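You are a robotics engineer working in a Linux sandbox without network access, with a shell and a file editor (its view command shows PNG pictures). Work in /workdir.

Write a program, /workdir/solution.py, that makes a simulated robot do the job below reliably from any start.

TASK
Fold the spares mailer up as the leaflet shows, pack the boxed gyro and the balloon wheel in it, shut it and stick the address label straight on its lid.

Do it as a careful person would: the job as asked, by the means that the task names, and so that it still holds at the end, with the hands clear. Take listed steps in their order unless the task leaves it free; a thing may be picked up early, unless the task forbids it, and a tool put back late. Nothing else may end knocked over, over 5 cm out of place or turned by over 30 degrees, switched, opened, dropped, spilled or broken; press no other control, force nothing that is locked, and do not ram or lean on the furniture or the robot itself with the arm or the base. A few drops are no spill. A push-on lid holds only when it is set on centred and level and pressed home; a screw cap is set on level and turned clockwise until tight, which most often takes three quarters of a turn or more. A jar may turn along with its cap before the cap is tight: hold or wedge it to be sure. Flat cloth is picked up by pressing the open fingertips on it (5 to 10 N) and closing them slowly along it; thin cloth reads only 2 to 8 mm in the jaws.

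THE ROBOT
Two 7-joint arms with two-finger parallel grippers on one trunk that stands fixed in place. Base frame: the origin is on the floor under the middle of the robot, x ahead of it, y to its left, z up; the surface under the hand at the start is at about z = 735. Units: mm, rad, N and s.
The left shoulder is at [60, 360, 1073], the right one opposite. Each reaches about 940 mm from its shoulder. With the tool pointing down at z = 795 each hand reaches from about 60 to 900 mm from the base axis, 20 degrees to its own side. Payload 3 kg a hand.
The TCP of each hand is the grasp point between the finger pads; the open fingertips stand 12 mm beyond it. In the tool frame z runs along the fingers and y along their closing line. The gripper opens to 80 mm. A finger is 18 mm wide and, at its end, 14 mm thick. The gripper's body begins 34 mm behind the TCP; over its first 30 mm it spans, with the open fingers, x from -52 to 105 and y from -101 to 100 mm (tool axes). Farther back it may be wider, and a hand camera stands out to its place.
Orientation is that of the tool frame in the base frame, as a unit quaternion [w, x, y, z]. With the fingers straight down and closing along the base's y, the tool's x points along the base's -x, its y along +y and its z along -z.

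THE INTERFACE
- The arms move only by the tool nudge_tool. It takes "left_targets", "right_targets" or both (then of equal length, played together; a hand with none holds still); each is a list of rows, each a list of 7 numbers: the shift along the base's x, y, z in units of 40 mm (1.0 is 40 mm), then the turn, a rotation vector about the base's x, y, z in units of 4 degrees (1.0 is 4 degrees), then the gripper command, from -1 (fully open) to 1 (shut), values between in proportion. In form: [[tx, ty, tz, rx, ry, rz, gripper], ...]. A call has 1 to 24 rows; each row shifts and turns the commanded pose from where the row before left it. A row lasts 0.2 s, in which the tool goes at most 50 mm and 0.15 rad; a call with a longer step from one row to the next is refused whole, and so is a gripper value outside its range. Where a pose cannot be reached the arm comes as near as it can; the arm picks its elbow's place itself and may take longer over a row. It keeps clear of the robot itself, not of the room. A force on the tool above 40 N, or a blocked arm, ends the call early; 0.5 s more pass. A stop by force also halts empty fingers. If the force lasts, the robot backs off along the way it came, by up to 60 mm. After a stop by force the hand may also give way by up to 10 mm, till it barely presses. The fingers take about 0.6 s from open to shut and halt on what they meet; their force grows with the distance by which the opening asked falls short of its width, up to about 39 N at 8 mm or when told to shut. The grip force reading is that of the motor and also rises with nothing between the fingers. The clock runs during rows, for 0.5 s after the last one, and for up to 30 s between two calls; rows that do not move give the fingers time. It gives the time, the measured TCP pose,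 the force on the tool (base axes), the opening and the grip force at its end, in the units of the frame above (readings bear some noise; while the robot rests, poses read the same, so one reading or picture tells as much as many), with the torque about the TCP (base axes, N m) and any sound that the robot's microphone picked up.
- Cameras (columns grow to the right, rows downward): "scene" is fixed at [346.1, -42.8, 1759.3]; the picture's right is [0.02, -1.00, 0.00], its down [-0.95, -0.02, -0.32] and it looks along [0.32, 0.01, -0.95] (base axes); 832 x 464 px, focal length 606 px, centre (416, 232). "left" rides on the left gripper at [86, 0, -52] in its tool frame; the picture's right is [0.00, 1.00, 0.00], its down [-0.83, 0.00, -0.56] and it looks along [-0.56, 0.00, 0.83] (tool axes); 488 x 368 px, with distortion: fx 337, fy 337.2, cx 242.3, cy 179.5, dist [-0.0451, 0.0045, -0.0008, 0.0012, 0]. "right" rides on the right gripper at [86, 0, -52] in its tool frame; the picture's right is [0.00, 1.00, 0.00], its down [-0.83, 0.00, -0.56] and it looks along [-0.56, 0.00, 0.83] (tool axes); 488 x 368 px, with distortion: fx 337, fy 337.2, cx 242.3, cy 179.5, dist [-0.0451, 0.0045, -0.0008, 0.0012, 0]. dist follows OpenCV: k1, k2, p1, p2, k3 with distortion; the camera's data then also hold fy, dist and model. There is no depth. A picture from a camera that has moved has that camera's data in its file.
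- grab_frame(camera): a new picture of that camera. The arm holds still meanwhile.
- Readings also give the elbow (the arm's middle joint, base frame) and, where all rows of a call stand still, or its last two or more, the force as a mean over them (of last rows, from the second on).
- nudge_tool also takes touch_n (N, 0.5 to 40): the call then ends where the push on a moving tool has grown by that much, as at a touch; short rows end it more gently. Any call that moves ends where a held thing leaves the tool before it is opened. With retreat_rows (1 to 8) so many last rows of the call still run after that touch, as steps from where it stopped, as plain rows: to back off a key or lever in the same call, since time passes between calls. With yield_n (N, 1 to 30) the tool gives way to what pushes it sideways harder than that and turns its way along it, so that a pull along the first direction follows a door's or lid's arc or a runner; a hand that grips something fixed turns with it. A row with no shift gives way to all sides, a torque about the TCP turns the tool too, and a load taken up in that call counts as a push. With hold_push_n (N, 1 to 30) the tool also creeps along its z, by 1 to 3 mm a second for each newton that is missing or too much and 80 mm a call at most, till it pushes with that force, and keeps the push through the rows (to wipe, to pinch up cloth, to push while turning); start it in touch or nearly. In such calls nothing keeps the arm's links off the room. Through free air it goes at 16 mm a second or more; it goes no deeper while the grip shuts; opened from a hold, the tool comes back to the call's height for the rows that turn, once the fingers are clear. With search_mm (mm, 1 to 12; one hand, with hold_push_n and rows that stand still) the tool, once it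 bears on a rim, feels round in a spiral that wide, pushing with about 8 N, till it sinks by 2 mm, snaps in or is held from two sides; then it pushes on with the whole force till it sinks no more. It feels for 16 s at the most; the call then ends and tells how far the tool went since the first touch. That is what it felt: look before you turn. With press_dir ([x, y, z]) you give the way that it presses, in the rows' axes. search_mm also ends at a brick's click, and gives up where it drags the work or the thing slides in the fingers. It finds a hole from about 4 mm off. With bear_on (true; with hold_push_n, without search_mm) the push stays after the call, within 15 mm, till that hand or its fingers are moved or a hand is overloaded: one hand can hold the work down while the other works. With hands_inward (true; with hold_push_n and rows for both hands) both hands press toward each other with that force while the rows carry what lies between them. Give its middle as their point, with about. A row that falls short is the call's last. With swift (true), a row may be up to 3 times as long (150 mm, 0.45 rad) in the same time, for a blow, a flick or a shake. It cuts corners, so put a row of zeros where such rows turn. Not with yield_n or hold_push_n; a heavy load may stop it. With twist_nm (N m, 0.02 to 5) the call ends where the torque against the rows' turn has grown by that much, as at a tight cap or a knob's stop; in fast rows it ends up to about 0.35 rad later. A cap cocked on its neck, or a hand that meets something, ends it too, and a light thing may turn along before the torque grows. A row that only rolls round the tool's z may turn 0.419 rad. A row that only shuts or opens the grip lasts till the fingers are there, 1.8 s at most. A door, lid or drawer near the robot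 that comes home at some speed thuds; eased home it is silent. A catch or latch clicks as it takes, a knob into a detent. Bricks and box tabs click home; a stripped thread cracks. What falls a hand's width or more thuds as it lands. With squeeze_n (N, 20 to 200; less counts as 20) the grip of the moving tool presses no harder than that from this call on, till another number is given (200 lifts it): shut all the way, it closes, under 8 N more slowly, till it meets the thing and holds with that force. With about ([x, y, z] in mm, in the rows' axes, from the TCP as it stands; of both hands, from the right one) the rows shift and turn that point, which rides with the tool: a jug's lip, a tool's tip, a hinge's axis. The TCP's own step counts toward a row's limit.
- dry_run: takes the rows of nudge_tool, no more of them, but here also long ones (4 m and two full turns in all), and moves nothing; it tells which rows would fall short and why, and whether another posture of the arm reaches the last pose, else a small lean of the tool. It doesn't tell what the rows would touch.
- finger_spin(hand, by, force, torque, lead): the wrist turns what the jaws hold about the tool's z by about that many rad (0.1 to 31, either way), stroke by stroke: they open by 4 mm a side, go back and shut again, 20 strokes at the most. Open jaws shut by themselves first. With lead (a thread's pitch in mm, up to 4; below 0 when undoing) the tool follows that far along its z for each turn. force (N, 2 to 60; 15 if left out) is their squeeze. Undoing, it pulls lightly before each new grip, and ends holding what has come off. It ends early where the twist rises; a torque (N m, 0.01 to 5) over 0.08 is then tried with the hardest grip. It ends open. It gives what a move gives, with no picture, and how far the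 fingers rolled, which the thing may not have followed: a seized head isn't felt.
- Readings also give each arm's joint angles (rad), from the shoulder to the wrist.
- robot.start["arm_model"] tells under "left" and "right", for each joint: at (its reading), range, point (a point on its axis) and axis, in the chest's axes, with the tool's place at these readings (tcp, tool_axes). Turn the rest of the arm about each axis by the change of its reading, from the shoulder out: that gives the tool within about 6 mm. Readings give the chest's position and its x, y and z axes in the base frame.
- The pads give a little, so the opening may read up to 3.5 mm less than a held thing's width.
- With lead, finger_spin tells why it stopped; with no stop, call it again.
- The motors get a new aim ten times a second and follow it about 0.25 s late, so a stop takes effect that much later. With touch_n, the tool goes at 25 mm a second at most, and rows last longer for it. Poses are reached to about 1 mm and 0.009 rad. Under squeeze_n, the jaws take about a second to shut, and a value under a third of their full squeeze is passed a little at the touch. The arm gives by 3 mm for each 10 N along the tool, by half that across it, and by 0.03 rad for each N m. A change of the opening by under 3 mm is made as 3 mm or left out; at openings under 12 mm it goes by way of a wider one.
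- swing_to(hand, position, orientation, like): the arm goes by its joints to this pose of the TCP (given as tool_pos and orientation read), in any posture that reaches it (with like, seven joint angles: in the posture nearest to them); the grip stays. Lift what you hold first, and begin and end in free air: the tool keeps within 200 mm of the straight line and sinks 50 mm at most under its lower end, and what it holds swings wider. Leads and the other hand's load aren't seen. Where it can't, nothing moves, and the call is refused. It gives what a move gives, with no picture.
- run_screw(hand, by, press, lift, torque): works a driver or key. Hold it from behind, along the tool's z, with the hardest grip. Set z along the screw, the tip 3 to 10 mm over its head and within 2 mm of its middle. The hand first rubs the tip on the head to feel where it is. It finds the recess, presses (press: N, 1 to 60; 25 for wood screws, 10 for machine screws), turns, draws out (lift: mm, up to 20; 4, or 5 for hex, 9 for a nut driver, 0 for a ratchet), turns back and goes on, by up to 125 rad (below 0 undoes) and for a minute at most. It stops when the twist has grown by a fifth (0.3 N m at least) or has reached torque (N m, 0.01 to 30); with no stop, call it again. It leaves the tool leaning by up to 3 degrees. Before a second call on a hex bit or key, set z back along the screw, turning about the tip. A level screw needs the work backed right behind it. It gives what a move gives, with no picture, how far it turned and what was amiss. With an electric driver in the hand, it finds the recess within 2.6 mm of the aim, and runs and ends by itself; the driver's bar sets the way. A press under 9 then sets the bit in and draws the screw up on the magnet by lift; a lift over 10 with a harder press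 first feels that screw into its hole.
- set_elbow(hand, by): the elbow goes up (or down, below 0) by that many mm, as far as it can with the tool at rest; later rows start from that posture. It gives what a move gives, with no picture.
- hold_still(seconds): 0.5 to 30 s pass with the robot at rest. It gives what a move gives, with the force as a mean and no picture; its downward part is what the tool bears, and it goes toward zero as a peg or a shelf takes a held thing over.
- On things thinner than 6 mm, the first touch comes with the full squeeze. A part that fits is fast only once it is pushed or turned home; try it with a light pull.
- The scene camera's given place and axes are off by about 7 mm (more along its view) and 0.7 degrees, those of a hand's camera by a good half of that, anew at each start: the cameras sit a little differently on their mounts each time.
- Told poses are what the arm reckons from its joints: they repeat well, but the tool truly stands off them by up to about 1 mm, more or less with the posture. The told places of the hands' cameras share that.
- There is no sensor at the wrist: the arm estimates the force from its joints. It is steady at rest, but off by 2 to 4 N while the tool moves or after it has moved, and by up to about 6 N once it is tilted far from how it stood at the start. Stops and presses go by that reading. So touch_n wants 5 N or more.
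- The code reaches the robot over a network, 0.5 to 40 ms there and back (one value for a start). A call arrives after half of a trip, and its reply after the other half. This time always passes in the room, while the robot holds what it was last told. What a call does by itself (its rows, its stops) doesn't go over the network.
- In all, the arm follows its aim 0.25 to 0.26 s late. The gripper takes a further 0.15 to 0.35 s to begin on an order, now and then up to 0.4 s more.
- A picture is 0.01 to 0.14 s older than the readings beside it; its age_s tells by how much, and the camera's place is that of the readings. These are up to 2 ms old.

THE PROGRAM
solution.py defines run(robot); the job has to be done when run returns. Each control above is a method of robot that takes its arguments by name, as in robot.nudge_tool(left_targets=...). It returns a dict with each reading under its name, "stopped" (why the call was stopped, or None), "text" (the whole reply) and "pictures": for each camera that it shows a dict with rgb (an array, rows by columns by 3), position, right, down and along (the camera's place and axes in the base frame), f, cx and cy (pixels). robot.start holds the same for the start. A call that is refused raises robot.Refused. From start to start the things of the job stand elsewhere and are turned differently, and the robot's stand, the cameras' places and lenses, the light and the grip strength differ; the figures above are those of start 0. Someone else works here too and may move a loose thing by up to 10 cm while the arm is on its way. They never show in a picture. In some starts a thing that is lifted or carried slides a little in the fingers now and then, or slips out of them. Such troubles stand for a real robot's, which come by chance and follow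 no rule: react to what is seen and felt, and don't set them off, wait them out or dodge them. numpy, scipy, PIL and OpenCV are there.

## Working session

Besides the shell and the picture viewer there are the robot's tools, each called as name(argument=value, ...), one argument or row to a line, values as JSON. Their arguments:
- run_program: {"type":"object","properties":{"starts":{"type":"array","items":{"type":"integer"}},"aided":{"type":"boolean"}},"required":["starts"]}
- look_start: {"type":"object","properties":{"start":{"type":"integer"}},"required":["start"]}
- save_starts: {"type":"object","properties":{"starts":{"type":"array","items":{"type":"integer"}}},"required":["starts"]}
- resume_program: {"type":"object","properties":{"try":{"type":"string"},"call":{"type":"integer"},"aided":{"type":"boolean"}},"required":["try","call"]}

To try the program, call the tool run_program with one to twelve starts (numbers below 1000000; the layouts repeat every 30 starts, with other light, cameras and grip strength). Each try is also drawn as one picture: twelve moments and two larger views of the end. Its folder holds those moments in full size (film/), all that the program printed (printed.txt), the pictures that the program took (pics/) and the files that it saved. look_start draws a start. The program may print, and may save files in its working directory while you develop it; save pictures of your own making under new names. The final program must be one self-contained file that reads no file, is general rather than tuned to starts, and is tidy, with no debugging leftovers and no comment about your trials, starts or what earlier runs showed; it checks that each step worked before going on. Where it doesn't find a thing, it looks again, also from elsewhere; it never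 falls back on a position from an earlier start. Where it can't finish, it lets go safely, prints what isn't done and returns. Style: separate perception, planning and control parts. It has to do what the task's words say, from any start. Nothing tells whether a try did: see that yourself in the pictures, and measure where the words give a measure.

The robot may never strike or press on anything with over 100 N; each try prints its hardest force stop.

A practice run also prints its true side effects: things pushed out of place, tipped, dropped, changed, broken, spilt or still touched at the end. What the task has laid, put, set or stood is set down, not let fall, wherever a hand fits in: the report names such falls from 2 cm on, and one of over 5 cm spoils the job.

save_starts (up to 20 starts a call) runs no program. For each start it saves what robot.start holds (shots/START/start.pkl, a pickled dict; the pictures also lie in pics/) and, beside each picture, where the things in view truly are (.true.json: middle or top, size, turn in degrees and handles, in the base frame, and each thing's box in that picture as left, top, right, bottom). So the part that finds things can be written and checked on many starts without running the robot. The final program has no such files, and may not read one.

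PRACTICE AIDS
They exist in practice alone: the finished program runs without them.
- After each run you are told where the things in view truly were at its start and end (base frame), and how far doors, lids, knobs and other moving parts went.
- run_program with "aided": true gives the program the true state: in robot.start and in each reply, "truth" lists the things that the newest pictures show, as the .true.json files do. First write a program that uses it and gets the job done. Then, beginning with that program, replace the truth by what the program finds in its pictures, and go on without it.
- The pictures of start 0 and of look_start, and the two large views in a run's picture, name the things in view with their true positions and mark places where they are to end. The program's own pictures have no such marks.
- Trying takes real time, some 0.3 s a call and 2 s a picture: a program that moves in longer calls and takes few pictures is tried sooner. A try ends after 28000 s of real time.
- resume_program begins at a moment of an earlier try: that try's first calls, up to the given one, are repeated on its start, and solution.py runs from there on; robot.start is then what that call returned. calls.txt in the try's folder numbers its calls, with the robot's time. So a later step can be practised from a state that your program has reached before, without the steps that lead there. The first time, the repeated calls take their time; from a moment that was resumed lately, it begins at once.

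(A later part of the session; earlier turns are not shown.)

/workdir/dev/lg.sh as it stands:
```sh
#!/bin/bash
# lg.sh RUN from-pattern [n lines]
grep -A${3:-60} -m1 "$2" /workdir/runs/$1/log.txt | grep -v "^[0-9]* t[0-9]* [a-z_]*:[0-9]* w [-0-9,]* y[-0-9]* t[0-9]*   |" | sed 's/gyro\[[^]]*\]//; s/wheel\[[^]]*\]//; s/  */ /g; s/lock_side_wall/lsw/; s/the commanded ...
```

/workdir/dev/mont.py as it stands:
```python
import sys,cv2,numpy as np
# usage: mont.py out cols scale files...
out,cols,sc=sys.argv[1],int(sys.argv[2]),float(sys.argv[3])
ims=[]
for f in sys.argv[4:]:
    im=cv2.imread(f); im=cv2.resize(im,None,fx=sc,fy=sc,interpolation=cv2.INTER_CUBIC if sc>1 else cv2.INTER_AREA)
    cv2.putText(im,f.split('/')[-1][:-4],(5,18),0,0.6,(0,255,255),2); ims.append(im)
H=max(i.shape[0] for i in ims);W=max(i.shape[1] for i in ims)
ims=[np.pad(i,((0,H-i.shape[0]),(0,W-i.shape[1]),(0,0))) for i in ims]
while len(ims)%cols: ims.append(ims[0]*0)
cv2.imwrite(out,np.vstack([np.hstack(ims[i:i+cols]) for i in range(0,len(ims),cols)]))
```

```bash
cd /workdir && dev/lg.sh 065_start22 "== creasing the wings" 130 190; echo; cat runs/065_start1/log.txt | cut -c1-200 | sed 's/gyro\[[^]]*\]//; s/wheel\[[^]]*\]//; s/  */ /g'| grep -v " w [-0-9,]* y[-0-9]* t[0-9]* |"
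```

```text
== creasing the wings after call 260
261 t460 crease_wings:3 l 515,-1,748 y1 t0 | l[-1,1,-2] w80 s-1 r[-1,1,-2] w80 
262 t462 crease_wings:3 l 515,-1,748 y1 t0 | l[-1,0,-1] w80 s0 r[-1,1,-1] w80 
263 t464 crease_wings:4 lr 515,-1,748 y1 t0 | l[-1,0,0] w80 s-0 r[0,1,-2] w80 s68 
 FIT mailer [265, 266] err [ 0.9 0.3 -0.1] sup 0.61 n142 x=515.9(0.2) y=-0.7(0.2) yaw=0.9(0.1) lid=-23.5(0.5)
267 t466 crease_wings:7 r 515,-1,748 y1 t0 | l[-1,0,-1] w80 r[-1,1,-2] w80 s38 
268 t469 crease_wings:8 lr 515,-1,748 y1 t0 | l[0,-1,-1] w66 s-1 r[0,1,-1] w80 s41 
269 t471 crease_wings:9 r 515,-1,748 y1 t0 | l[0,-1,0] w66 r[0,1,-1] w80 s41 
270 t472 crease_wings:9 r 524,-1,748 y1 t0 lid=-19 T=18 | l[0,-1,0] w66 r[0,1,1] w3 s41 
271 t474 crease_wings:9 r 511,-2,750 y1 t2 lid=-12 T=9 | l[0,-1,0] w66 r[1,1,0] w3 s40 
272 t476 crease_wings:10 l 511,-2,750 y1 t2 | l[-1,-1,-1] w66 s0 r[1,1,0] w3 
273 t478 crease_wings:10 l 506,-5,751 y1 t1 Lw=93 lid=-14 T=11 | l[0,1,0] w66 s2 r[0,-2,0] w3 
274 t480 crease_wings:10 l 518,-3,750 y1 t1 Lw=156 lid=-7 T=6 | l[-1,0,0] w20 s3 r[1,-2,0] w3 
275 t481 crease_wings:10 l 517,-2,750 y1 t1 Lw=172 | l[-2,0,-1] w5 s3 r[2,-1,0] w3 
276 t483 crease_wings:12 r 520,-4,750 y3 t1 | l[0,0,-1] w5 r[0,0,0] w60 s40 
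277 t484 crease_wings:13 l 520,-4,748 y4 t0 | l[-2,0,10] w5 s3 r[0,0,-1] w60 
278 t486 crease_wings:14 r 520,-5,748 y4 t0 label[652, -355, 822, 1, 0] | l[-1,-1,10] w5 r[0,0,-1] w66 s50 
279 t487 crease_wings:14 r 520,-5,748 y4 t0 | l[-1,-1,10] w5 r[0,0,-3] w66 s71 
280 t490 crease_wings:15 r 520,-5,748 y4 t0 | l[0,-1,10] w5 r[0,-1,-1] w66 s22 
281 t491 crease_wings:16 r 520,-5,748 y4 t0 | l[0,-1,10] w5 r[0,0,-1] w66 s24 
282 t493 crease_wings:16 r 518,-4,748 y3 t0 Rw=101 | l[-1,0,10] w5 r[0,-3,-2] w66 s34 
283 t495 crease_wings:16 r 519,-4,748 y3 t0 Rw=150 | l[0,0,10] w5 r[0,-4,-3] w20 s37 
284 t496 crease_wings:16 r 515,-3,749 y1 t0 Rw=172 | l[-2,1,11] w5 r[2,-6,-2] w6 s37 
285 t502 crease_wings:17 w 515,-2,749 y1 t0 Lt=88 label[652, -354, 822, 1, 0] | l[-2,1,11] w5 r[2,-6,-2] w6 
286 t504 crease_wings:18 r 517,-3,748 y2 t0 Rw=102 | l[0,1,10] w5 r[1,-1,0] w66 s33 
287 t505 crease_wings:18 r 517,-3,748 y2 t0 | l[-1,1,9] w5 r[1,0,-2] w66 s31 
288 t507 crease_wings:19 r 518,-3,748 y3 t0 | l[0,0,10] w5 r[1,-1,-3] w66 s79 
289 t511 crease_wings:20 r 518,-4,749 y3 t0 | l[-1,1,10] w5 r[0,1,0] w70 s38 
290 t512 crease_wings:21 r 518,-4,748 y3 t0 label[652, -355, 822, 1, 0] | l[-1,0,9] w5 r[0,0,-1] w70 s62 
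291 t513 crease_wings:22 r 518,-4,748 y3 t0 | l[0,0,9] w5 r[0,1,-1] w70 s61 
292 t516 crease_wings:22 r 518,-4,749 y3 t0 lid=-5 T=108 | l[-3,1,10] w5 r[2,1,4] w70 s60 
293 t518 crease_wings:22 r 521,-5,748 y4 t0 | l[-4,1,10] w5 r[6,1,3] w37 s60 
294 t520 crease_wings:23 l 521,-5,748 y4 t0 Lw=104 | l[0,0,0] w66 s2 r[1,-1,4] w37 
295 t521 crease_wings:23 l 521,-5,748 y4 t0 | l[0,-1,0] w66 s1 r[0,-1,4] w37 
== shutting the lid after call 295
296 t524 shut_lid:2 l 521,-5,748 y4 t0 | l[-1,0,-1] w80 s0 r[0,0,3] w37 
299 t526 shut_lid:2 l 521,-5,748 y4 t0 | l[-2,0,-1] w80 s0 r[1,-1,2] w37 
 FIT mailer [298, 301] err [ 0.2 1.7 -0.2] sup 0.84 n135 x=521.2(0.2) y=-3.3(0.2) yaw=3.8(0.1) lid=-3.8(3.0)
302 t531 shut_lid:4 l 521,-4,748 y4 t0 label[652, -354, 822, 1, 0] | l[0,0,-1] w70 s1 r[0,0,2] w37 
303 t534 shut_lid:4 l 521,-4,748 y4 t0 Lo=90 label[652, -355, 822, 1, 0] | l[-3,2,14] w70 s1 r[0,0,2] w37 
304 t535 shut_lid:5 r 521,-4,748 y4 t0 lid=3 | l[-2,2,13] w70 r[0,2,3] w36 s59 
305 t536 shut_lid:5 r 521,-4,748 y4 t0 lid=23 | l[-2,2,14] w70 r[1,2,4] w37 s56 
306 t538 shut_lid:5 r 521,-4,748 y4 t0 lid=42 T=112 | l[-3,2,14] w70 r[-1,-1,5] w37 s52 
307 t539 shut_lid:5 r 521,-4,748 y4 t0 lid=48 T=115 | l[-2,2,14] w70 r[-2,0,4] w38 s51 
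308 t540 shut_lid:5 r 521,-4,748 y4 t0 lid=55 | l[0,1,12] w70 r[-4,0,6] w38 s51 
309 t541 shut_lid:5 r 522,-5,748 y4 t0 lid=61 | l[-1,2,12] w70 r[-2,2,1] w41 s51 
310 t542 shut_lid:5 r 522,-5,748 y4 t0 lid=63 | l[-1,2,12] w70 r[-2,-1,4] w40 s51 
311 t543 shut_lid:5 r 522,-5,748 y4 t0 lid=67 T=113 | l[-1,2,12] w70 r[-1,0,4] w40 s51 
312 t544 shut_lid:5 r 522,-5,748 y4 t0 T=67 | l[-1,2,12] w70 r[3,0,2] w70 s53 
313 t547 shut_lid:5 r 522,-5,748 y4 t0 lid=84 T=64 | l[-1,2,12] w70 r[0,0,3] w76 s56 
314 t548 shut_lid:5 r 522,-5,748 y4 t0 lid=86 T=48 | l[0,3,11] w70 r[-2,-4,16] w76 s56 
315 t551 shut_lid:6 w 522,-5,748 y4 t0 T=45 | l[0,3,11] w70 r[-2,-3,15] w76 
316 t553 shut_lid:7 r 522,-5,748 y4 t0 lid=59 T=58 | l[-1,3,12] w70 r[-1,0,-1] w76 s56 
317 t555 shut_lid:8 l 522,-5,748 y4 t0 | l[0,-1,-2] w70 s0 r[0,0,-1] w76 
318 t558 shut_lid:10 lr 523,-8,748 y6 t0 | l[-1,0,0] w80 s0 r[-1,0,-1] w80 s53 
322 t561 shut_lid:10 lr 523,-8,748 y6 t0 | l[-1,0,0] w80 s0 r[0,1,-1] w80 s62 
 FIT mailer [320, 321, 324, 325] err [ 0.4 0.7 -0.3] sup 0.74 n275 x=523.4(0.1) y=-7.3(0.2) yaw=5.7(0.1) lid=91.0(5.0)
== peeling the label after call 325
326 t565 peel_label:6 l 523,-8,748 y6 t0 lid=50 T=60 | l[-1,0,-1] w80 s-0 r[0,1,-1] w80 
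327 t566 peel_label:6 l 523,-8,748 y6 t0 | l[-1,0,0] w80 s-0 r[0,1,-1] w80 
328 t569 peel_label:7 l 523,-8,748 y6 t0 | l[-1,0,0] w80 s2 r[0,0,-1] w80 
329 t572 peel_label:9 r 523,-8,748 y6 t0 | l[0,0,0] w80 r[0,3,-2] w80 s46 
 FIT address label [331] err [-0. -0.7 -0.5] sup 1.00 n136 x=652.0(0.2) y=-355.7(0.1) yaw=0.5(0.3)
 FIND address label [331] score 0.46 
332 t576 peel_label:9 r 523,-8,748 y6 t0 | l[-1,0,0] w80 r[0,1,-1] w40 s65 
 FIT address label [335] err [ 0.6 -0.5 -0.3] sup 1.00 n108 x=652.6(0.1) y=-355.5(0.2) yaw=0.7(0.3)
 FIND address label [335] score 0.67 
336 t580 peel_label:12 r 523,-8,748 y6 t0 | l[0,1,-1] w80 r[1,0,1] w40 s70 
 FIT address label [339] err [2.1 0.4 0.3] sup 0.56 n64 x=654.1(0.5) y=-354.6(0.4) yaw=1.3(0.8)
 FIND address label [339] score 0.68 
340 t584 peel_label:16 r 523,-8,748 y6 t0 | l[0,0,-1] w80 r[0,-1,0] w40 s70 
341 t585 peel_label:17 r 523,-8,748 y6 t0 label[656, -355, 833, 1, 0] | l[0,0,-1] w80 r[1,-1,5] w0 s70 STOP stopped in row 1 (right hand): the force on the tool passed its limit at 40 N (the
342 t586 give_up:4 l 523,-8,748 y6 t0 | l[0,1,-1] w80 s2 r[1,-1,4] w0 
343 t587 give_up:5 l 523,-8,748 y6 t0 | l[-1,0,-1] w80 s2 r[2,-1,5] w0 
344 t588 give_up:4 r 523,-8,748 y6 t0 label[652, -355, 829, 1, 9] | l[-1,0,-1] w80 r[1,-1,0] w20 s70 
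345 t590 give_up:5 r 523,-8,748 y6 t0 label[637, -355, 959, 1, 50] | l[-1,1,-1] w80 r[0,1,0] w20 s66 
END {'B': 91.3, 'F': 90.5, 'lid': 49.5, 'LBe': 89.5, 'RBe': 89.8, 'Ro': 88.8, 'RFe': 89.5, 'Ri': 90.7, 'Rt': 88.2, 'LFe': 89.4, 'Li': 90.4, 'Lo': 90.4, 'Lt': 88.5, 'T': 59.7, 'Lw': 103.5, 'R

== finding the things after call 0
1 t2 survey:4 lr 572,-71,748 y13 t0 label[649, -402, 822, -1, 0] | l[0,2,-2] w80 s0 r[0,0,0] w80 s1 
5 t6 survey:12 lr 572,-71,748 y13 t0 | l[-1,3,-1] w80 s4 r[0,0,0] w80 s4 
9 t9 survey:12 lr 572,-71,748 y13 t0 | l[1,2,-1] w80 s2 r[0,0,0] w80 s2 
13 t12 survey:12 lr 572,-71,748 y13 t0 | l[3,3,-3] w80 s2 r[-1,1,-1] w80 s2 
 FIT mailer [3, 4, 7, 8, 11, 12, 15, 16] err [ 0.6 -0.8 -0.2] sup 0.79 n1256 x=572.6(0.5) y=-71.8(0.6) yaw=12.8(0.1)
 FIT board [3, 4, 7, 8, 11, 12, 15, 16] err None sup 0.64 n613 x=650.3(0.1) y=-57.3(0.2) yaw=-0.5(0.0)
 FIND board [3, 4, 7, 8, 11, 12, 15, 16] score 0.51 
== placing the blank after call 16
17 t19 place_blank:10 lr 572,-71,748 y13 t0 | l[1,0,-2] w0 s-11 r[0,-1,-1] w0 s-2 
 FIT mailer [20, 21] err [-0.5 -1.1 -0.2] sup 0.62 n88 x=571.5(0.2) y=-72.1(0.3)
22 t23 place_blank:10 lr 572,-71,748 y13 t0 | l[2,2,-2] w0 s-14 r[-1,1,0] w0 s-2 
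23 t24 place_blank:10 lr 572,-71,748 y13 t0 | l[0,3,-1] w0 s-14 r[-1,1,2] w0 s-2 
24 t29 place_blank:10 lr 532,-63,748 y-1 t0 | l[3,3,-1] w0 s-12 r[-1,-1,0] w0 s-3 
25 t30 place_blank:10 lr 532,-63,748 y-1 t0 | l[1,3,-2] w0 s-11 r[0,0,-1] w0 s-3 
26 t34 place_blank:11 lr 532,-63,748 y-1 t0 | l[1,1,-3] w80 s-1 r[-1,0,-1] w80 s1 
 FIT mailer [28, 29] err [0.8 0.1 0.6] sup 0.81 n186 x=532.8(0.1) y=-62.9(0.2) yaw=-0.4(0.0)
== raising the back wall after call 29
30 t37 raise_back_wall:2 r 532,-63,748 y-1 t0 | l[1,2,-3] w80 r[1,0,0] w80 s-1 
31 t40 raise_back_wall:2 r 532,-63,748 y-1 t0 | l[2,2,-3] w80 r[0,0,0] w80 s39 
32 t42 raise_back_wall:3 r 532,-63,748 y-1 t0 | l[1,2,-3] w80 r[0,0,-1] w80 s59 
33 t47 raise_back_wall:5 lr 532,-63,748 y-1 t0 | l[1,3,-2] w0 s20 r[1,-1,0] w0 s39 
34 t48 raise_back_wall:6 r 532,-63,748 y-1 t0 | l[1,3,-3] w0 r[-1,0,-1] w0 s59 
35 t50 raise_back_wall:7 l 532,-63,749 y-1 t0 | l[-2,5,9] w0 s20 r[-1,-1,-1] w0 
36 t54 raise_back_wall:8 r 538,-65,769 y1 t16 B=11 F=3 lid=5 | l[2,4,9] w0 r[-3,-3,0] w0 s55 
37 t56 raise_back_wall:8 r 583,-72,809 y8 t69 B=61 lid=8 | l[4,3,8] w0 r[-2,-1,-2] w0 s68 
38 t57 raise_back_wall:8 r 606,-71,809 y10 t91 B=87 lid=4 | l[3,1,6] w0 r[-2,-1,0] w0 s72 
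40 t64 raise_back_wall:10 r 565,-79,789 y10 t45 B=44 F=1 lid=1 | l[3,0,6] w0 r[0,1,1] w0 s60 
41 t67 raise_back_wall:11 lr 564,-78,789 y10 t44 | l[1,4,-2] w80 s9 r[-1,1,-1] w0 s64 
42 t70 raise_back_wall:12 r 547,-81,748 y10 t0 B=42 | l[1,2,-1] w80 r[0,1,0] w0 s63 
43 t72 raise_back_wall:12 r 547,-81,748 y10 t0 | l[0,4,-3] w80 r[0,1,-1] w80 s66 
 FIT mailer [45, 46] err [-14.9 21.1 -10.4] sup 0.10 n191 x=532.1(0.4) y=-59.9(2.5) yaw=-0.4(0.2) back=41.7(2.0) lid=-0.7(2.7)
47 t74 give_up:4 l 547,-81,748 y10 t0 | l[0,4,-3] w80 s9 r[0,1,-1] w80 
48 t75 give_up:5 l 547,-81,748 y10 t0 | l[0,0,-2] w80 s9 r[0,1,-1] w80 
49 t76 give_up:4 r 547,-81,748 y10 t0 | l[0,-1,-2] w80 r[0,1,-1] w80 s66 
50 t77 give_up:5 r 547,-81,748 y10 t0 | l[0,1,-1] w80 r[1,1,-2] w80 s67 
END {'B': 42.0, 'F': 1.4, 'lid': 1.0} [([307.8, 292.8, 1274.0], [0.182, 0.658, 0.262, 1.314, -0.169, 1.194, -2.435]), ([197.1, -612.1, 1230.0], [-1.353, 1.129, 1.869, 2.461, -1.065, 1.4, 0.442])]
```

```bash
cd /workdir && ls runs/065_start3/film; python3 - <<'E'
from PIL import Image
im=Image.open('/workdir/runs/065_start3/film.png'); print(im.size); im.crop((0,590,1280,1000)).save('/workdir/tmp/a.png')
E
python3 dev/mont.py tmp/m1.png 4 0.8 $(ls runs/065_start22/pics/*.png | tail -10 | head -8)
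```

```text
00_0s.png
01_25s.png
02_46s.png
03_75s.png
04_99s.png
05_133s.png
06_161s.png
07_213s.png
08_251s.png
09_315s.png
10_372s.png
11_445s.png
(1280, 1000)
```

View /workdir/tmp/a.png

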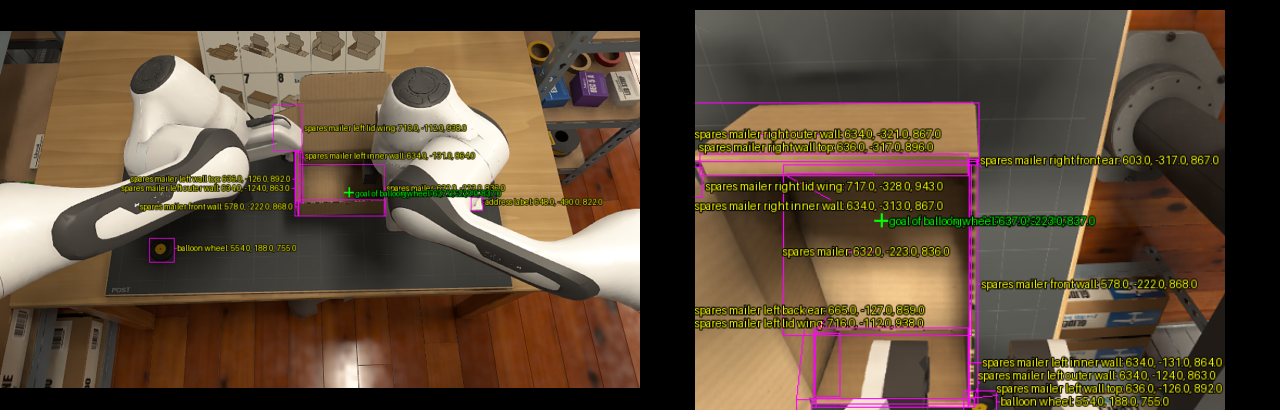

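View /workdir/tmp/m1.png

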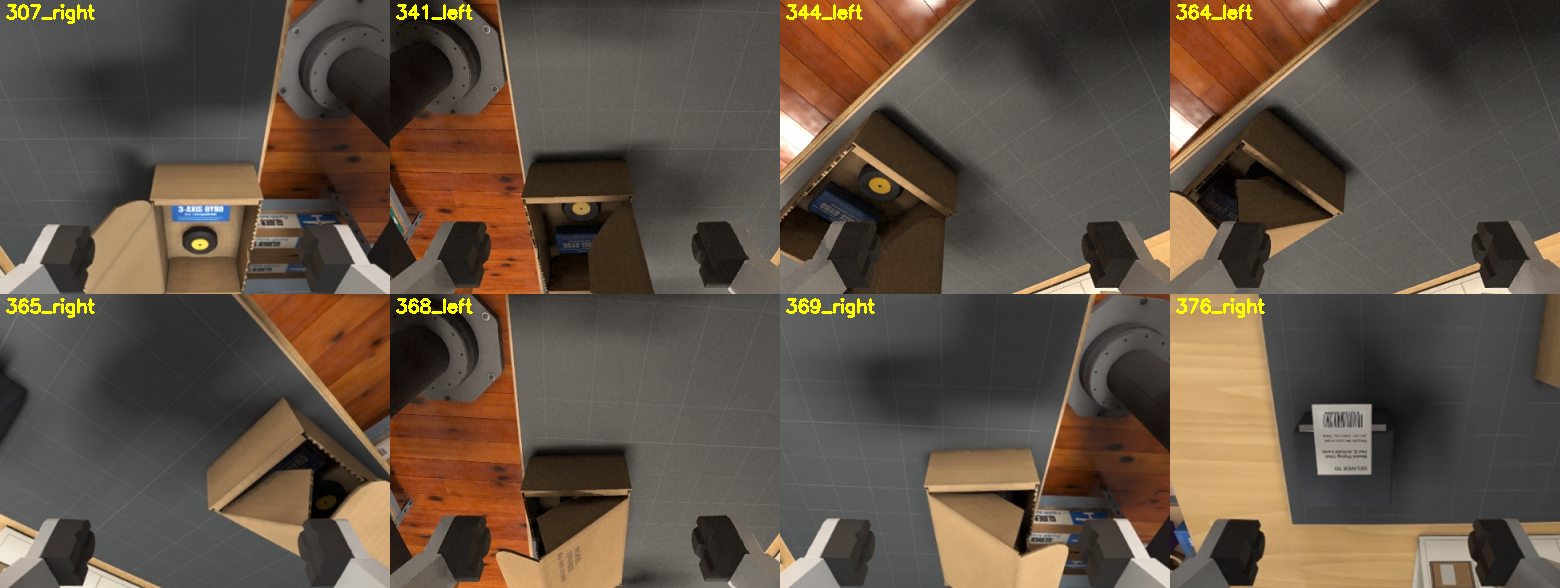

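```bash
cd /workdir && ls && wc -l src/*.py
```

```text
__pycache__
build.py
dev
mk.sh
pics
runs
shots
solution.py
src
start0
tmp
tools_mont.py
  212 src/a_base.py
  258 src/b_percep.py
  209 src/d_control.py
  554 src/e_plan.py
  491 src/f_job.py
 1724 total
```

```bash
cd /workdir && cat src/f_job.py
```

```text
# ----------------------------------------------------------------------- job

WORK_AREA = ((430, 900), (-650, 650))
STATION_FROM_BOARD = -118
SIDE_PANELS = ("front ear", "back ear", "outer", "top", "inner")
LOCKED_TOP = 60.0
HOLDING_FORCE = 16
TRIES = 3


class Job:
    """The steps of the job, each with the look or the feel that shows it has worked.

    The right arm works with its elbow out, which keeps its wrist bent and the arms apart. The left
    one has a shelf beside it and keeps its elbow up.
    """

    def __init__(self, robot):
        self.arms = Arms(robot)
        self.mounts = {camera: np.zeros(len(Fit.MOUNT_SPREAD)) for camera in HANDS}
        self.box = {}
        self.packed = []
        self.station = None

    def steps(self):
        return [
            ("finding the things", self.survey),
            ("placing the blank", self.place_blank),
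            ("raising the back wall", self.raise_back_wall),
            ("creasing the back wall", self.crease_back_wall),
            ("raising the front wall", self.raise_front_wall),
            ("taking it in the left hand", self.hold_for_right_side),
            ("folding the right ears", lambda: self.fold_ears("right")),
            ("locking the right wall", lambda: self.lock_side_wall("right")),
            ("taking it in the right hand", self.hold_for_left_side),
            ("folding the left ears", lambda: self.fold_ears("left")),
            ("locking the left wall", lambda: self.lock_side_wall("left")),
            ("letting go of the tray", self.leave_tray),
            ("packing the gyro", lambda: self.pack(GYRO, 45)),
            ("packing the wheel", lambda: self.pack(WHEEL, 52)),
            ("creasing the wings", self.crease_wings),
            ("shutting the lid", self.shut_lid),
            ("peeling the label", self.peel_label),
            ("sticking the label on", self.stick_label),
        ]

    # looking

    def plan(self, kind, hand, *more):
        return kind(Frame.of(self.box), hand, *more)

    def look(self, *hands):
        self.arms.wait(0.5)
        return [View(hand, self.arms.shoot(hand), self.mounts) for hand in hands]

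    def look_from(self, poses):
        self.arms.move_both({hand: Leg(pose) for hand, pose in poses.items()})
        return self.look(*poses)

    def look_around(self, hands, *places):
        """Views of the mailer from some of a LookPlan's places."""
        return [view for place in places
                for view in self.look_from({hand: place(self.plan(LookPlan, hand)) for hand in hands})]

    def track(self, views, loose=(), reach=12):
        """Bring the mailer's state up to date; loose gives the creases whose angles are in doubt."""
        fit = Fit(MAILER, self.box, {"x": 8, "y": 8, "yaw": 3, **dict(loose)}, views, reach)
        if fit.support() < 0.25:
            raise Trouble("the mailer is not where or how it should be")
        self.box = fit.state
        return fit

    def track_blank(self, views):
        self.box = search(MAILER, views, around(self.box, 130))[0]
        self.track(views)

    def swing_elbow(self, hand, swivel, place=LookPlan.aloft):
        pose = place(self.plan(LookPlan, hand))
        self.arms.move(hand, Leg(pose))
        self.arms.swing(hand, pose, swivel)

    def straighten_left_arm(self):
        """Unwind the left shoulder, with the elbow upright or, where the shelf is near, a little inward."""
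        self.swing_elbow("left", np.interp(self.box["y"], (-100, -20), (ELBOW_IN, 0)), LookPlan.overhead)

    # the flat blank

    def survey(self):
        front = Frame.on_board(565, 0)
        views = []
        for poses in zip(*(LookPlan(front, hand).overviews() for hand in HANDS)):
            views += self.look_from(dict(zip(HANDS, poses)))
            blank, score = search(MAILER, views, WORK_AREA)
            if score > 0.3:
                break
        else:
            raise Trouble("the mailer was not found")
        self.box = blank
        for poses in zip(*(self.plan(LookPlan, hand).calibration() for hand in HANDS)):
            views += self.look_from(dict(zip(HANDS, poses)))
        fit = Fit(MAILER, blank, {"x": 20, "y": 20, "yaw": 5}, views, 20, HANDS)
        board = find(BOARD, views, around(blank, 200))
        if fit.support() < 0.5 or board is None:
            raise Trouble("the mailer and its board could not be made out")
        self.box, self.station = fit.state, Frame.of(board).moved((STATION_FROM_BOARD, 0, 0))

    def place_blank(self):
        """Push the blank until its front wall overhangs the board, where a finger gets under it."""
        for _ in range(2 * TRIES):
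            u, v, _ = self.station.local(Frame.of(self.box).origin)
            if abs(v) > 30:
                hand = "left" if v > 0 else "right"
                self.arms.move(hand, *self.plan(PushPlan, hand).inward(abs(v), self.station))
            elif -10 < u < 6 and abs(self.box["yaw"] - self.station.state()["yaw"]) < 3:
                return
            else:
                self.push_lengthwise(self.station.moved((0, v, 0)))
            self.track_blank(self.look_around(HANDS, LookPlan.corner))
        raise Trouble("the blank would not slide into place")

    def push_lengthwise(self, goal):
        plans = {hand: self.plan(PushPlan, hand) for hand in HANDS}
        self.arms.move_both({hand: plans[hand].hover(goal) for hand in HANDS})
        self.arms.wait(0.5)
        if Fit(MAILER, self.box, {"x": 1, "y": 1}, self.look(*HANDS), 3).support() < 0.3:
            self.arms.move_both({hand: Leg(plans[hand].hover(goal).poses[0]) for hand in HANDS})
            return
        for legs in zip(*(plans[hand].lengthwise(goal) for hand in HANDS)):
            self.arms.move_both(dict(zip(HANDS, legs)))

    def raise_back_wall(self):
        arms = self.arms
        self.swing_elbow("right", ELBOW_MIDWAY)
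        arms.turn_elbow("right", ELBOW_OUT)
        front, rear = self.plan(BackWallPlan, "right"), self.plan(BackWallPlan, "left")
        arms.move_both({"right": front.to_front_edge(), "left": rear.to_pin()})
        arms.turn_elbow("right", ELBOW_OUT)
        arms.move("left", rear.pin())
        arms.move("right", *front.lift_base())
        arms.wait(5)
        arms.move("right", front.lower_base())
        arms.move_both({"right": front.around_base(), "left": rear.unpin()})
        arms.move("right", *front.tip_base_down())
        self.box["back"] = 48
        self.track(self.look(*HANDS), {"back": 8, "lid": 3}, 20)
        if self.box["back"] < 30:
            raise Trouble("the back wall did not come up")

    def crease_back_wall(self):
        """Card springs back, so the wall is folded far over to come to rest upright."""
        arms = self.arms
        for _ in range(TRIES):
            front, rear = self.plan(BackWallPlan, "right"), self.plan(BackWallPlan, "left")
            arms.turn_elbow("right", ELBOW_OUT)
            arms.move_both({"right": front.to_base(), "left": rear.to_rear()})
            arms.move("right", front.hold_base())
            arms.bear_down("right", 23)
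            with suppress(Blocked):
                arms.move("left", *rear.overfold())
                for angle in (165, 170):
                    if arms.force("left") < 30:
                        arms.move("left", rear.overfold_to(angle))
                        arms.wait(1)
            arms.wait(9)
            arms.move("left", *rear.release())
            arms.move("right", front.off_base())
            self.box.update({"back": 89, "lid": -23, "left back ear": -30, "right back ear": -30})
            self.track(self.look(*HANDS), {"back": 5, "lid": 10, "left back ear": 10, "right back ear": 10})
            if self.box["back"] > 81:
                return
            arms.move("left", rear.around_lid())
        raise Trouble("the back wall does not stay upright")

    # the tray

    def raise_front_wall(self):
        arms = self.arms
        for _ in range(TRIES):
            holder, lifter = self.plan(FrontWallPlan, "left"), self.plan(FrontWallPlan, "right")
            arms.turn_elbow("right", ELBOW_OUT)
            arms.move_both({"right": lifter.to_edge(), "left": holder.to_base()})
            arms.move("left", holder.hold_base())
            arms.bear_down("left", 20)
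            with suppress(Blocked):
                arms.move("right", *lifter.raise_wall())
            arms.move("left", holder.off_base())
            arms.grip("right", SHUT)
            if self.pinches_card("right"):
                self.box["front"] = 90
                self.slide_box("right", 0, 0)
                return
            arms.move("right", *lifter.let_go())
            self.track(self.look_around(HANDS, LookPlan.corner), {"front": 20, "lid": 5})
        raise Trouble("the front wall does not come up")

    def pinches_card(self, hand):
        return 0.5 < self.arms.width(hand) < 4.5

    def slide_box(self, holder, u, v):
        """The hand that holds the front wall slides the box to u, v from the station and presses it down."""
        self.box.update(self.station.moved((u, v, 0)).state())
        self.arms.move(holder, *self.plan(FrontWallPlan, holder).slide())
        self.arms.bear_down(holder, HOLDING_FORCE)

    def hand_over(self, hand):
        self.arms.move(hand, *self.plan(FrontWallPlan, hand).take())
        if not self.pinches_card(hand):
            raise Trouble("the front wall is not between the fingers")
        self.arms.move(OTHER[hand], *self.plan(FrontWallPlan, OTHER[hand]).let_go())

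    def hold_for_right_side(self):
        self.hand_over("left")
        self.slide_box("left", 0, 0)

    def hold_for_left_side(self):
        """The left wrist stays bent without the elbow going far out if the box stands farther off."""
        self.arms.turn_elbow("right", ELBOW_OUT)
        self.hand_over("right")
        x, y, _ = self.station.origin
        self.slide_box("right", np.clip(np.interp(y, (-150, 0), (640, 680)) - x, 0, 150), -80)
        if self.arms.swivel("left") < 8:
            self.swing_elbow("left", ELBOW_UP)

    def fold_ears(self, hand):
        arms = self.arms
        self.track(self.look_around([hand], LookPlan.beside, LookPlan.corner), {"lid": 5, "back": 2})
        ears = {f"{hand} back ear": SideWallPlan.back_ear, f"{hand} front ear": SideWallPlan.front_ear}
        standing_out = list(ears)
        for _ in range(TRIES):
            plan = self.plan(SideWallPlan, hand)
            arms.turn_elbow(hand, {"left": ELBOW_UP, "right": ELBOW_OUT}[hand])
            try:
                if f"{hand} back ear" in standing_out:
                    arms.move(hand, *plan.hook_back_ear())
                arms.turn_elbow(hand, {"left": ELBOW_MIDWAY, "right": ELBOW_OUT}[hand])
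                for ear in standing_out:
                    fold, leave = ears[ear](plan)
                    arms.move(hand, *fold)
                    arms.wait(6)
                    arms.move(hand, *leave)
                arms.move(hand, *plan.right_back_wall())
            except Blocked:
                arms.move(hand, plan.away_from(arms.aim[hand]))
                arms.bear_down(OTHER[hand], HOLDING_FORCE)
            self.box.update({"back": 90, **dict.fromkeys(ears, 93)})
            views = self.look_around([hand], LookPlan.corner)
            self.track(views, reach=6)
            standing_out = [ear for ear in ears if flap_angle(self.box, ear, views) < 70]
            if not standing_out:
                return
        raise Trouble(f"the {standing_out[0]} does not stay folded in")

    def lock_side_wall(self, hand):
        arms = self.arms
        arms.turn_elbow(hand, {"left": ELBOW_UP, "right": ELBOW_OUT}[hand])
        arms.move(hand, *self.plan(SideWallPlan, hand).raise_wall())
        for _ in range(TRIES):
            plan = self.plan(SideWallPlan, hand)
            with suppress(Blocked):
                arms.move(hand, *plan.roll_wall())
            sunk = 7 < arms.width(hand) < 14 and self.sink_tabs(hand, plan)
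            arms.move(hand, plan.leave_wall())
            self.box.update({f"{hand} {panel}": 90 for panel in SIDE_PANELS})
            views = self.look_around([hand], LookPlan.corner)
            if sunk and stands_upright(self.box, f"{hand} outer", views):
                self.track(views, reach=6)
                return
            arms.move(hand, *plan.over_sprung_wall())
        raise Trouble(f"the {hand} wall does not lock")

    def sink_tabs(self, hand, plan):
        """Work the tabs of a pinched wall into their slots; its top then lies level with the other walls."""
        arms = self.arms
        v, _ = plan.palm_at(arms.reached(hand))
        for legs in (plan.close_on_tabs(v), plan.sweep_tabs(v)):
            arms.bear_down(OTHER[hand], HOLDING_FORCE)
            with suppress(Blocked):
                arms.move(hand, *legs)
                if plan.palm_at(arms.reached(hand))[1] < LOCKED_TOP:
                    return True
        return False

    def leave_tray(self):
        self.swing_elbow("left", ELBOW_IN)
        self.slide_box("right", 0, 5)
        self.arms.move("right", *self.plan(FrontWallPlan, "right").let_go())
        views = self.look_around(HANDS, LookPlan.corner, LookPlan.beside)
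        self.track(views, {"lid": 5})
        for hand in HANDS:
            if not stands_upright(self.box, f"{hand} outer", views):
                raise Trouble(f"the {hand} wall has sprung open")

    # the contents

    def locate(self, shape, hand, z=0.0):
        """Look for a thing on the hand's side of the box, from one place after another."""
        views, beside = [], self.box["y"] + SIDE[hand] * np.array([110, 620])
        for pose in LookPlan(self.station, hand).side_views():
            views += self.look_from({hand: pose})
            state = find(shape, views, (WORK_AREA[0], sorted(beside)), z)
            if state is not None:
                return state
        raise Trouble(f"the {shape.name} was not found")

    def hover_over(self, shape, hand, plan_for, z=0.0):
        """Bring a hand over a thing, following it until it is seen to lie still there; returns its state."""
        state = self.locate(shape, hand, z)
        for _ in range(2 * TRIES):
            self.arms.move(hand, plan_for(state).hover())
            self.arms.wait(0.5)
            seen = find(shape, self.look(hand), around(state, 40), z)
            if seen is None:
                self.arms.lift(hand, CARD_Z + 160)
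                state = self.locate(shape, hand, z)
            elif apart(seen, state) < 5:
                return seen
            else:
                state = seen
        raise Trouble(f"the {shape.name} does not stay in one place")

    def pack(self, shape, width):
        arms, hand, box = self.arms, "left", Frame.of(self.box)
        taken = [box.local(Frame.of(state).origin)[1] for state in self.packed]
        v = 38 if taken and taken[0] < 0 else -36

        def plan_for(state):
            return self.plan(PackPlan, hand, shape, state)

        for _ in range(TRIES + 1):
            plan = plan_for(self.hover_over(shape, hand, plan_for))
            arms.move(hand, plan.descend(), touch_n=15)
            arms.grip(hand, SHUT, squeeze_n=40)
            arms.wait(0.5)
            if abs(arms.width(hand) - width) < 6:
                with suppress(Slipped):
                    arms.move(hand, plan.carry(v), carrying=True)
                    arms.move(hand, plan.set_down(v), touch_n=12)
            arms.grip(hand, max(arms.width(hand), width) + 11, squeeze_n=200)
            arms.lift(hand, CARD_Z + 120)
            for place in (LookPlan.above, LookPlan.above_aslant):
                seen = find(shape, self.look_around([hand], place), around(self.box, 75), CARD)
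                if seen is not None and np.all(np.abs(box.local(Frame.of(seen).origin)[:2]) < (45, 80)):
                    self.packed.append(seen)
                    return
        raise Trouble(f"the {shape.name} could not be put in")

    # the lid

    def crease_wing(self, hand):
        """Fold a wing onto the lid and pinch the two together."""
        plan = self.plan(LidPlan, hand)
        for _ in range(TRIES):
            self.arms.move(hand, *plan.fold_wing(), Leg(plan.pinch_wing()))
            if 4 < self.arms.width(hand) < 9:
                return
            self.arms.move(hand, *plan.leave_wing())
        raise Trouble(f"the {hand} wing does not fold over")

    def crease_wings(self):
        """One hand steadies the lid while the other one folds; the right hand ends holding the tuck flap bent."""
        arms = self.arms
        self.straighten_left_arm()
        self.track(self.look_around(HANDS, LookPlan.beside), {"lid": 5})
        left, right = self.plan(LidPlan, "left"), self.plan(LidPlan, "right")
        rise = 180 - self.box["back"] - self.box["lid"]
        arms.turn_elbow("right", ELBOW_MIDWAY)
        arms.move_both({"left": left.beside_wing(), "right": right.over_flap(rise)})
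        arms.move("right", *right.pinch_flap(rise), right.stand_lid(rise))
        self.crease_wing("left")
        loosen, leave = right.leave_flap()
        arms.move("right", loosen)
        arms.move("left", Leg(left.pinch_wing(lower=6), step=GENTLE))
        arms.move("right", leave, Leg(right.beside_wing().poses[-1]))
        arms.turn_elbow("right", ELBOW_UP)
        self.crease_wing("right")
        arms.wait(5)
        arms.move("right", *right.leave_wing())
        arms.turn_elbow("right", ELBOW_LOW)
        arms.move("right", right.to_flap())
        arms.turn_elbow("right", ELBOW_OUT)
        arms.move("right", *right.fold_flap())
        arms.move("left", *left.leave_wing())
        self.box.update({"lid": -4, "tuck": 107, "left wing": 103, "right wing": 103})

    def shut_lid(self):
        arms = self.arms
        self.track(self.look_around(["left"], LookPlan.beside, LookPlan.corner), {"lid": 3})
        left, right = self.plan(LidPlan, "left"), self.plan(LidPlan, "right")
        arms.move("left", *left.hold_side_wall())
        arms.move("right", *right.guide_flap_in(), *right.push_lid_home())
        arms.wait(2)
        arms.move("right", right.leave_lid())
        arms.move("left", left.leave_side_wall())
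        self.box.update({"lid": 91, "tuck": 88})
        self.check_lid()

    def check_lid(self):
        self.track(self.look_around(HANDS, LookPlan.corner, LookPlan.beside), {"lid": 5})
        if self.box["back"] + self.box["lid"] < 172:
            raise Trouble("the lid does not stay shut")

    # the label

    def peel_label(self):
        arms, hand = self.arms, "right"

        def plan_for(state):
            return LabelPlan(Frame.of({**state, "z": 0}), hand)

        self.straighten_left_arm()
        arms.move("left", Leg(self.plan(LookPlan, "left").behind()))
        for _ in range(TRIES):
            state = self.hover_over(LABEL, hand, plan_for, LABEL_Z)
            plan = plan_for(state)
            arms.turn_elbow(hand, ELBOW_OUT)
            arms.move(hand, plan.approach())
            arms.wait(0.5)
            seen = find(LABEL, self.look(hand), around(state, 20), LABEL_Z)
            if seen is not None and apart(seen, state) < 7:
                arms.move(hand, plan.reach())
                arms.grip(hand, SHUT)
                arms.move(hand, *plan.peel())
                if find(LABEL, self.look(hand), around(state, 20), LABEL_Z) is None:
                    return
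            arms.lift(hand, CARD_Z + 190)
        raise Trouble("the label does not come off its feeder")

    def label_in_hand(self):
        """How the label sits between the right hand's fingers, as the left hand's camera shows it."""
        plan, views = self.plan(LabelPlan, "right"), []
        self.arms.move("right", plan.over_lid())
        for place in (LookPlan.behind, LookPlan.behind_aslant):
            views += self.look_around(["left"], place)
            fit = Fit(HeldLabel(plan.tips(*plan.OVER_LID)), plan.HELD_TRUE,
                      {"along": 8, "across": 8, "turn": 8, "droop": 4}, views, 20)
            if fit.support() > 0.6:
                return fit.state
        raise Trouble("the label is not between the fingers")

    def label_on_lid(self):
        box = Frame.of(self.box)
        guess = {**box.moved((0, -LabelPlan.PLACE, 0)).state(), "z": LabelPlan.LID_TOP - 2}
        views = []
        for place in (LookPlan.above, LookPlan.above_aslant):
            views += self.look_around(["left"], place)
            fit = Fit(LABEL, guess, {"x": 10, "y": 10, "yaw": 8}, views, 20)
            if fit.support() > 0.5:
                return fit.state
        raise Trouble("the label does not lie on the lid")

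    def stick_label(self):
        """The left hand holds the laid part down while the glued end is drawn off the right one's finger."""
        arms = self.arms
        left, right = self.plan(LabelPlan, "left"), self.plan(LabelPlan, "right", self.label_in_hand())
        arms.move("right", *right.lay())
        arms.move("left", *left.hold_down())
        arms.move("right", *right.release())
        arms.move("left", left.lift_off())
        arms.move("right", right.withdraw())
        laid = LabelPlan(Frame.of({**self.label_on_lid(), "z": 0}), "left")
        for u in (34, 11, -11, -34):
            arms.move("left", *laid.dab(u))
        yaw = self.label_on_lid()["yaw"]
        self.check_lid()
        if abs(yaw - self.box["yaw"]) > 5:
            raise Trouble("the label lies askew")

    def give_up(self):
        """Let go where the hands are and lift them clear."""
        for hand in HANDS:
            try:
                self.arms.grip(hand, min(self.arms.width(hand) + 20, OPEN), squeeze_n=200)
                self.arms.lift(hand, CARD_Z + 250)
            except Trouble as trouble:
                print(f"The {hand} hand could not be lifted clear: {trouble}.")


def run(robot):
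    job = Job(robot)
    steps = job.steps()
    for index, (name, step) in enumerate(steps):
        try:
            step()
        except Trouble as trouble:
            print(f"Stopped while {name}: {trouble}.")
            print("Not done:", ", ".join(name for name, _ in steps[index:]))
            job.give_up()
            return
    print("The mailer is packed, shut and labelled.")
```

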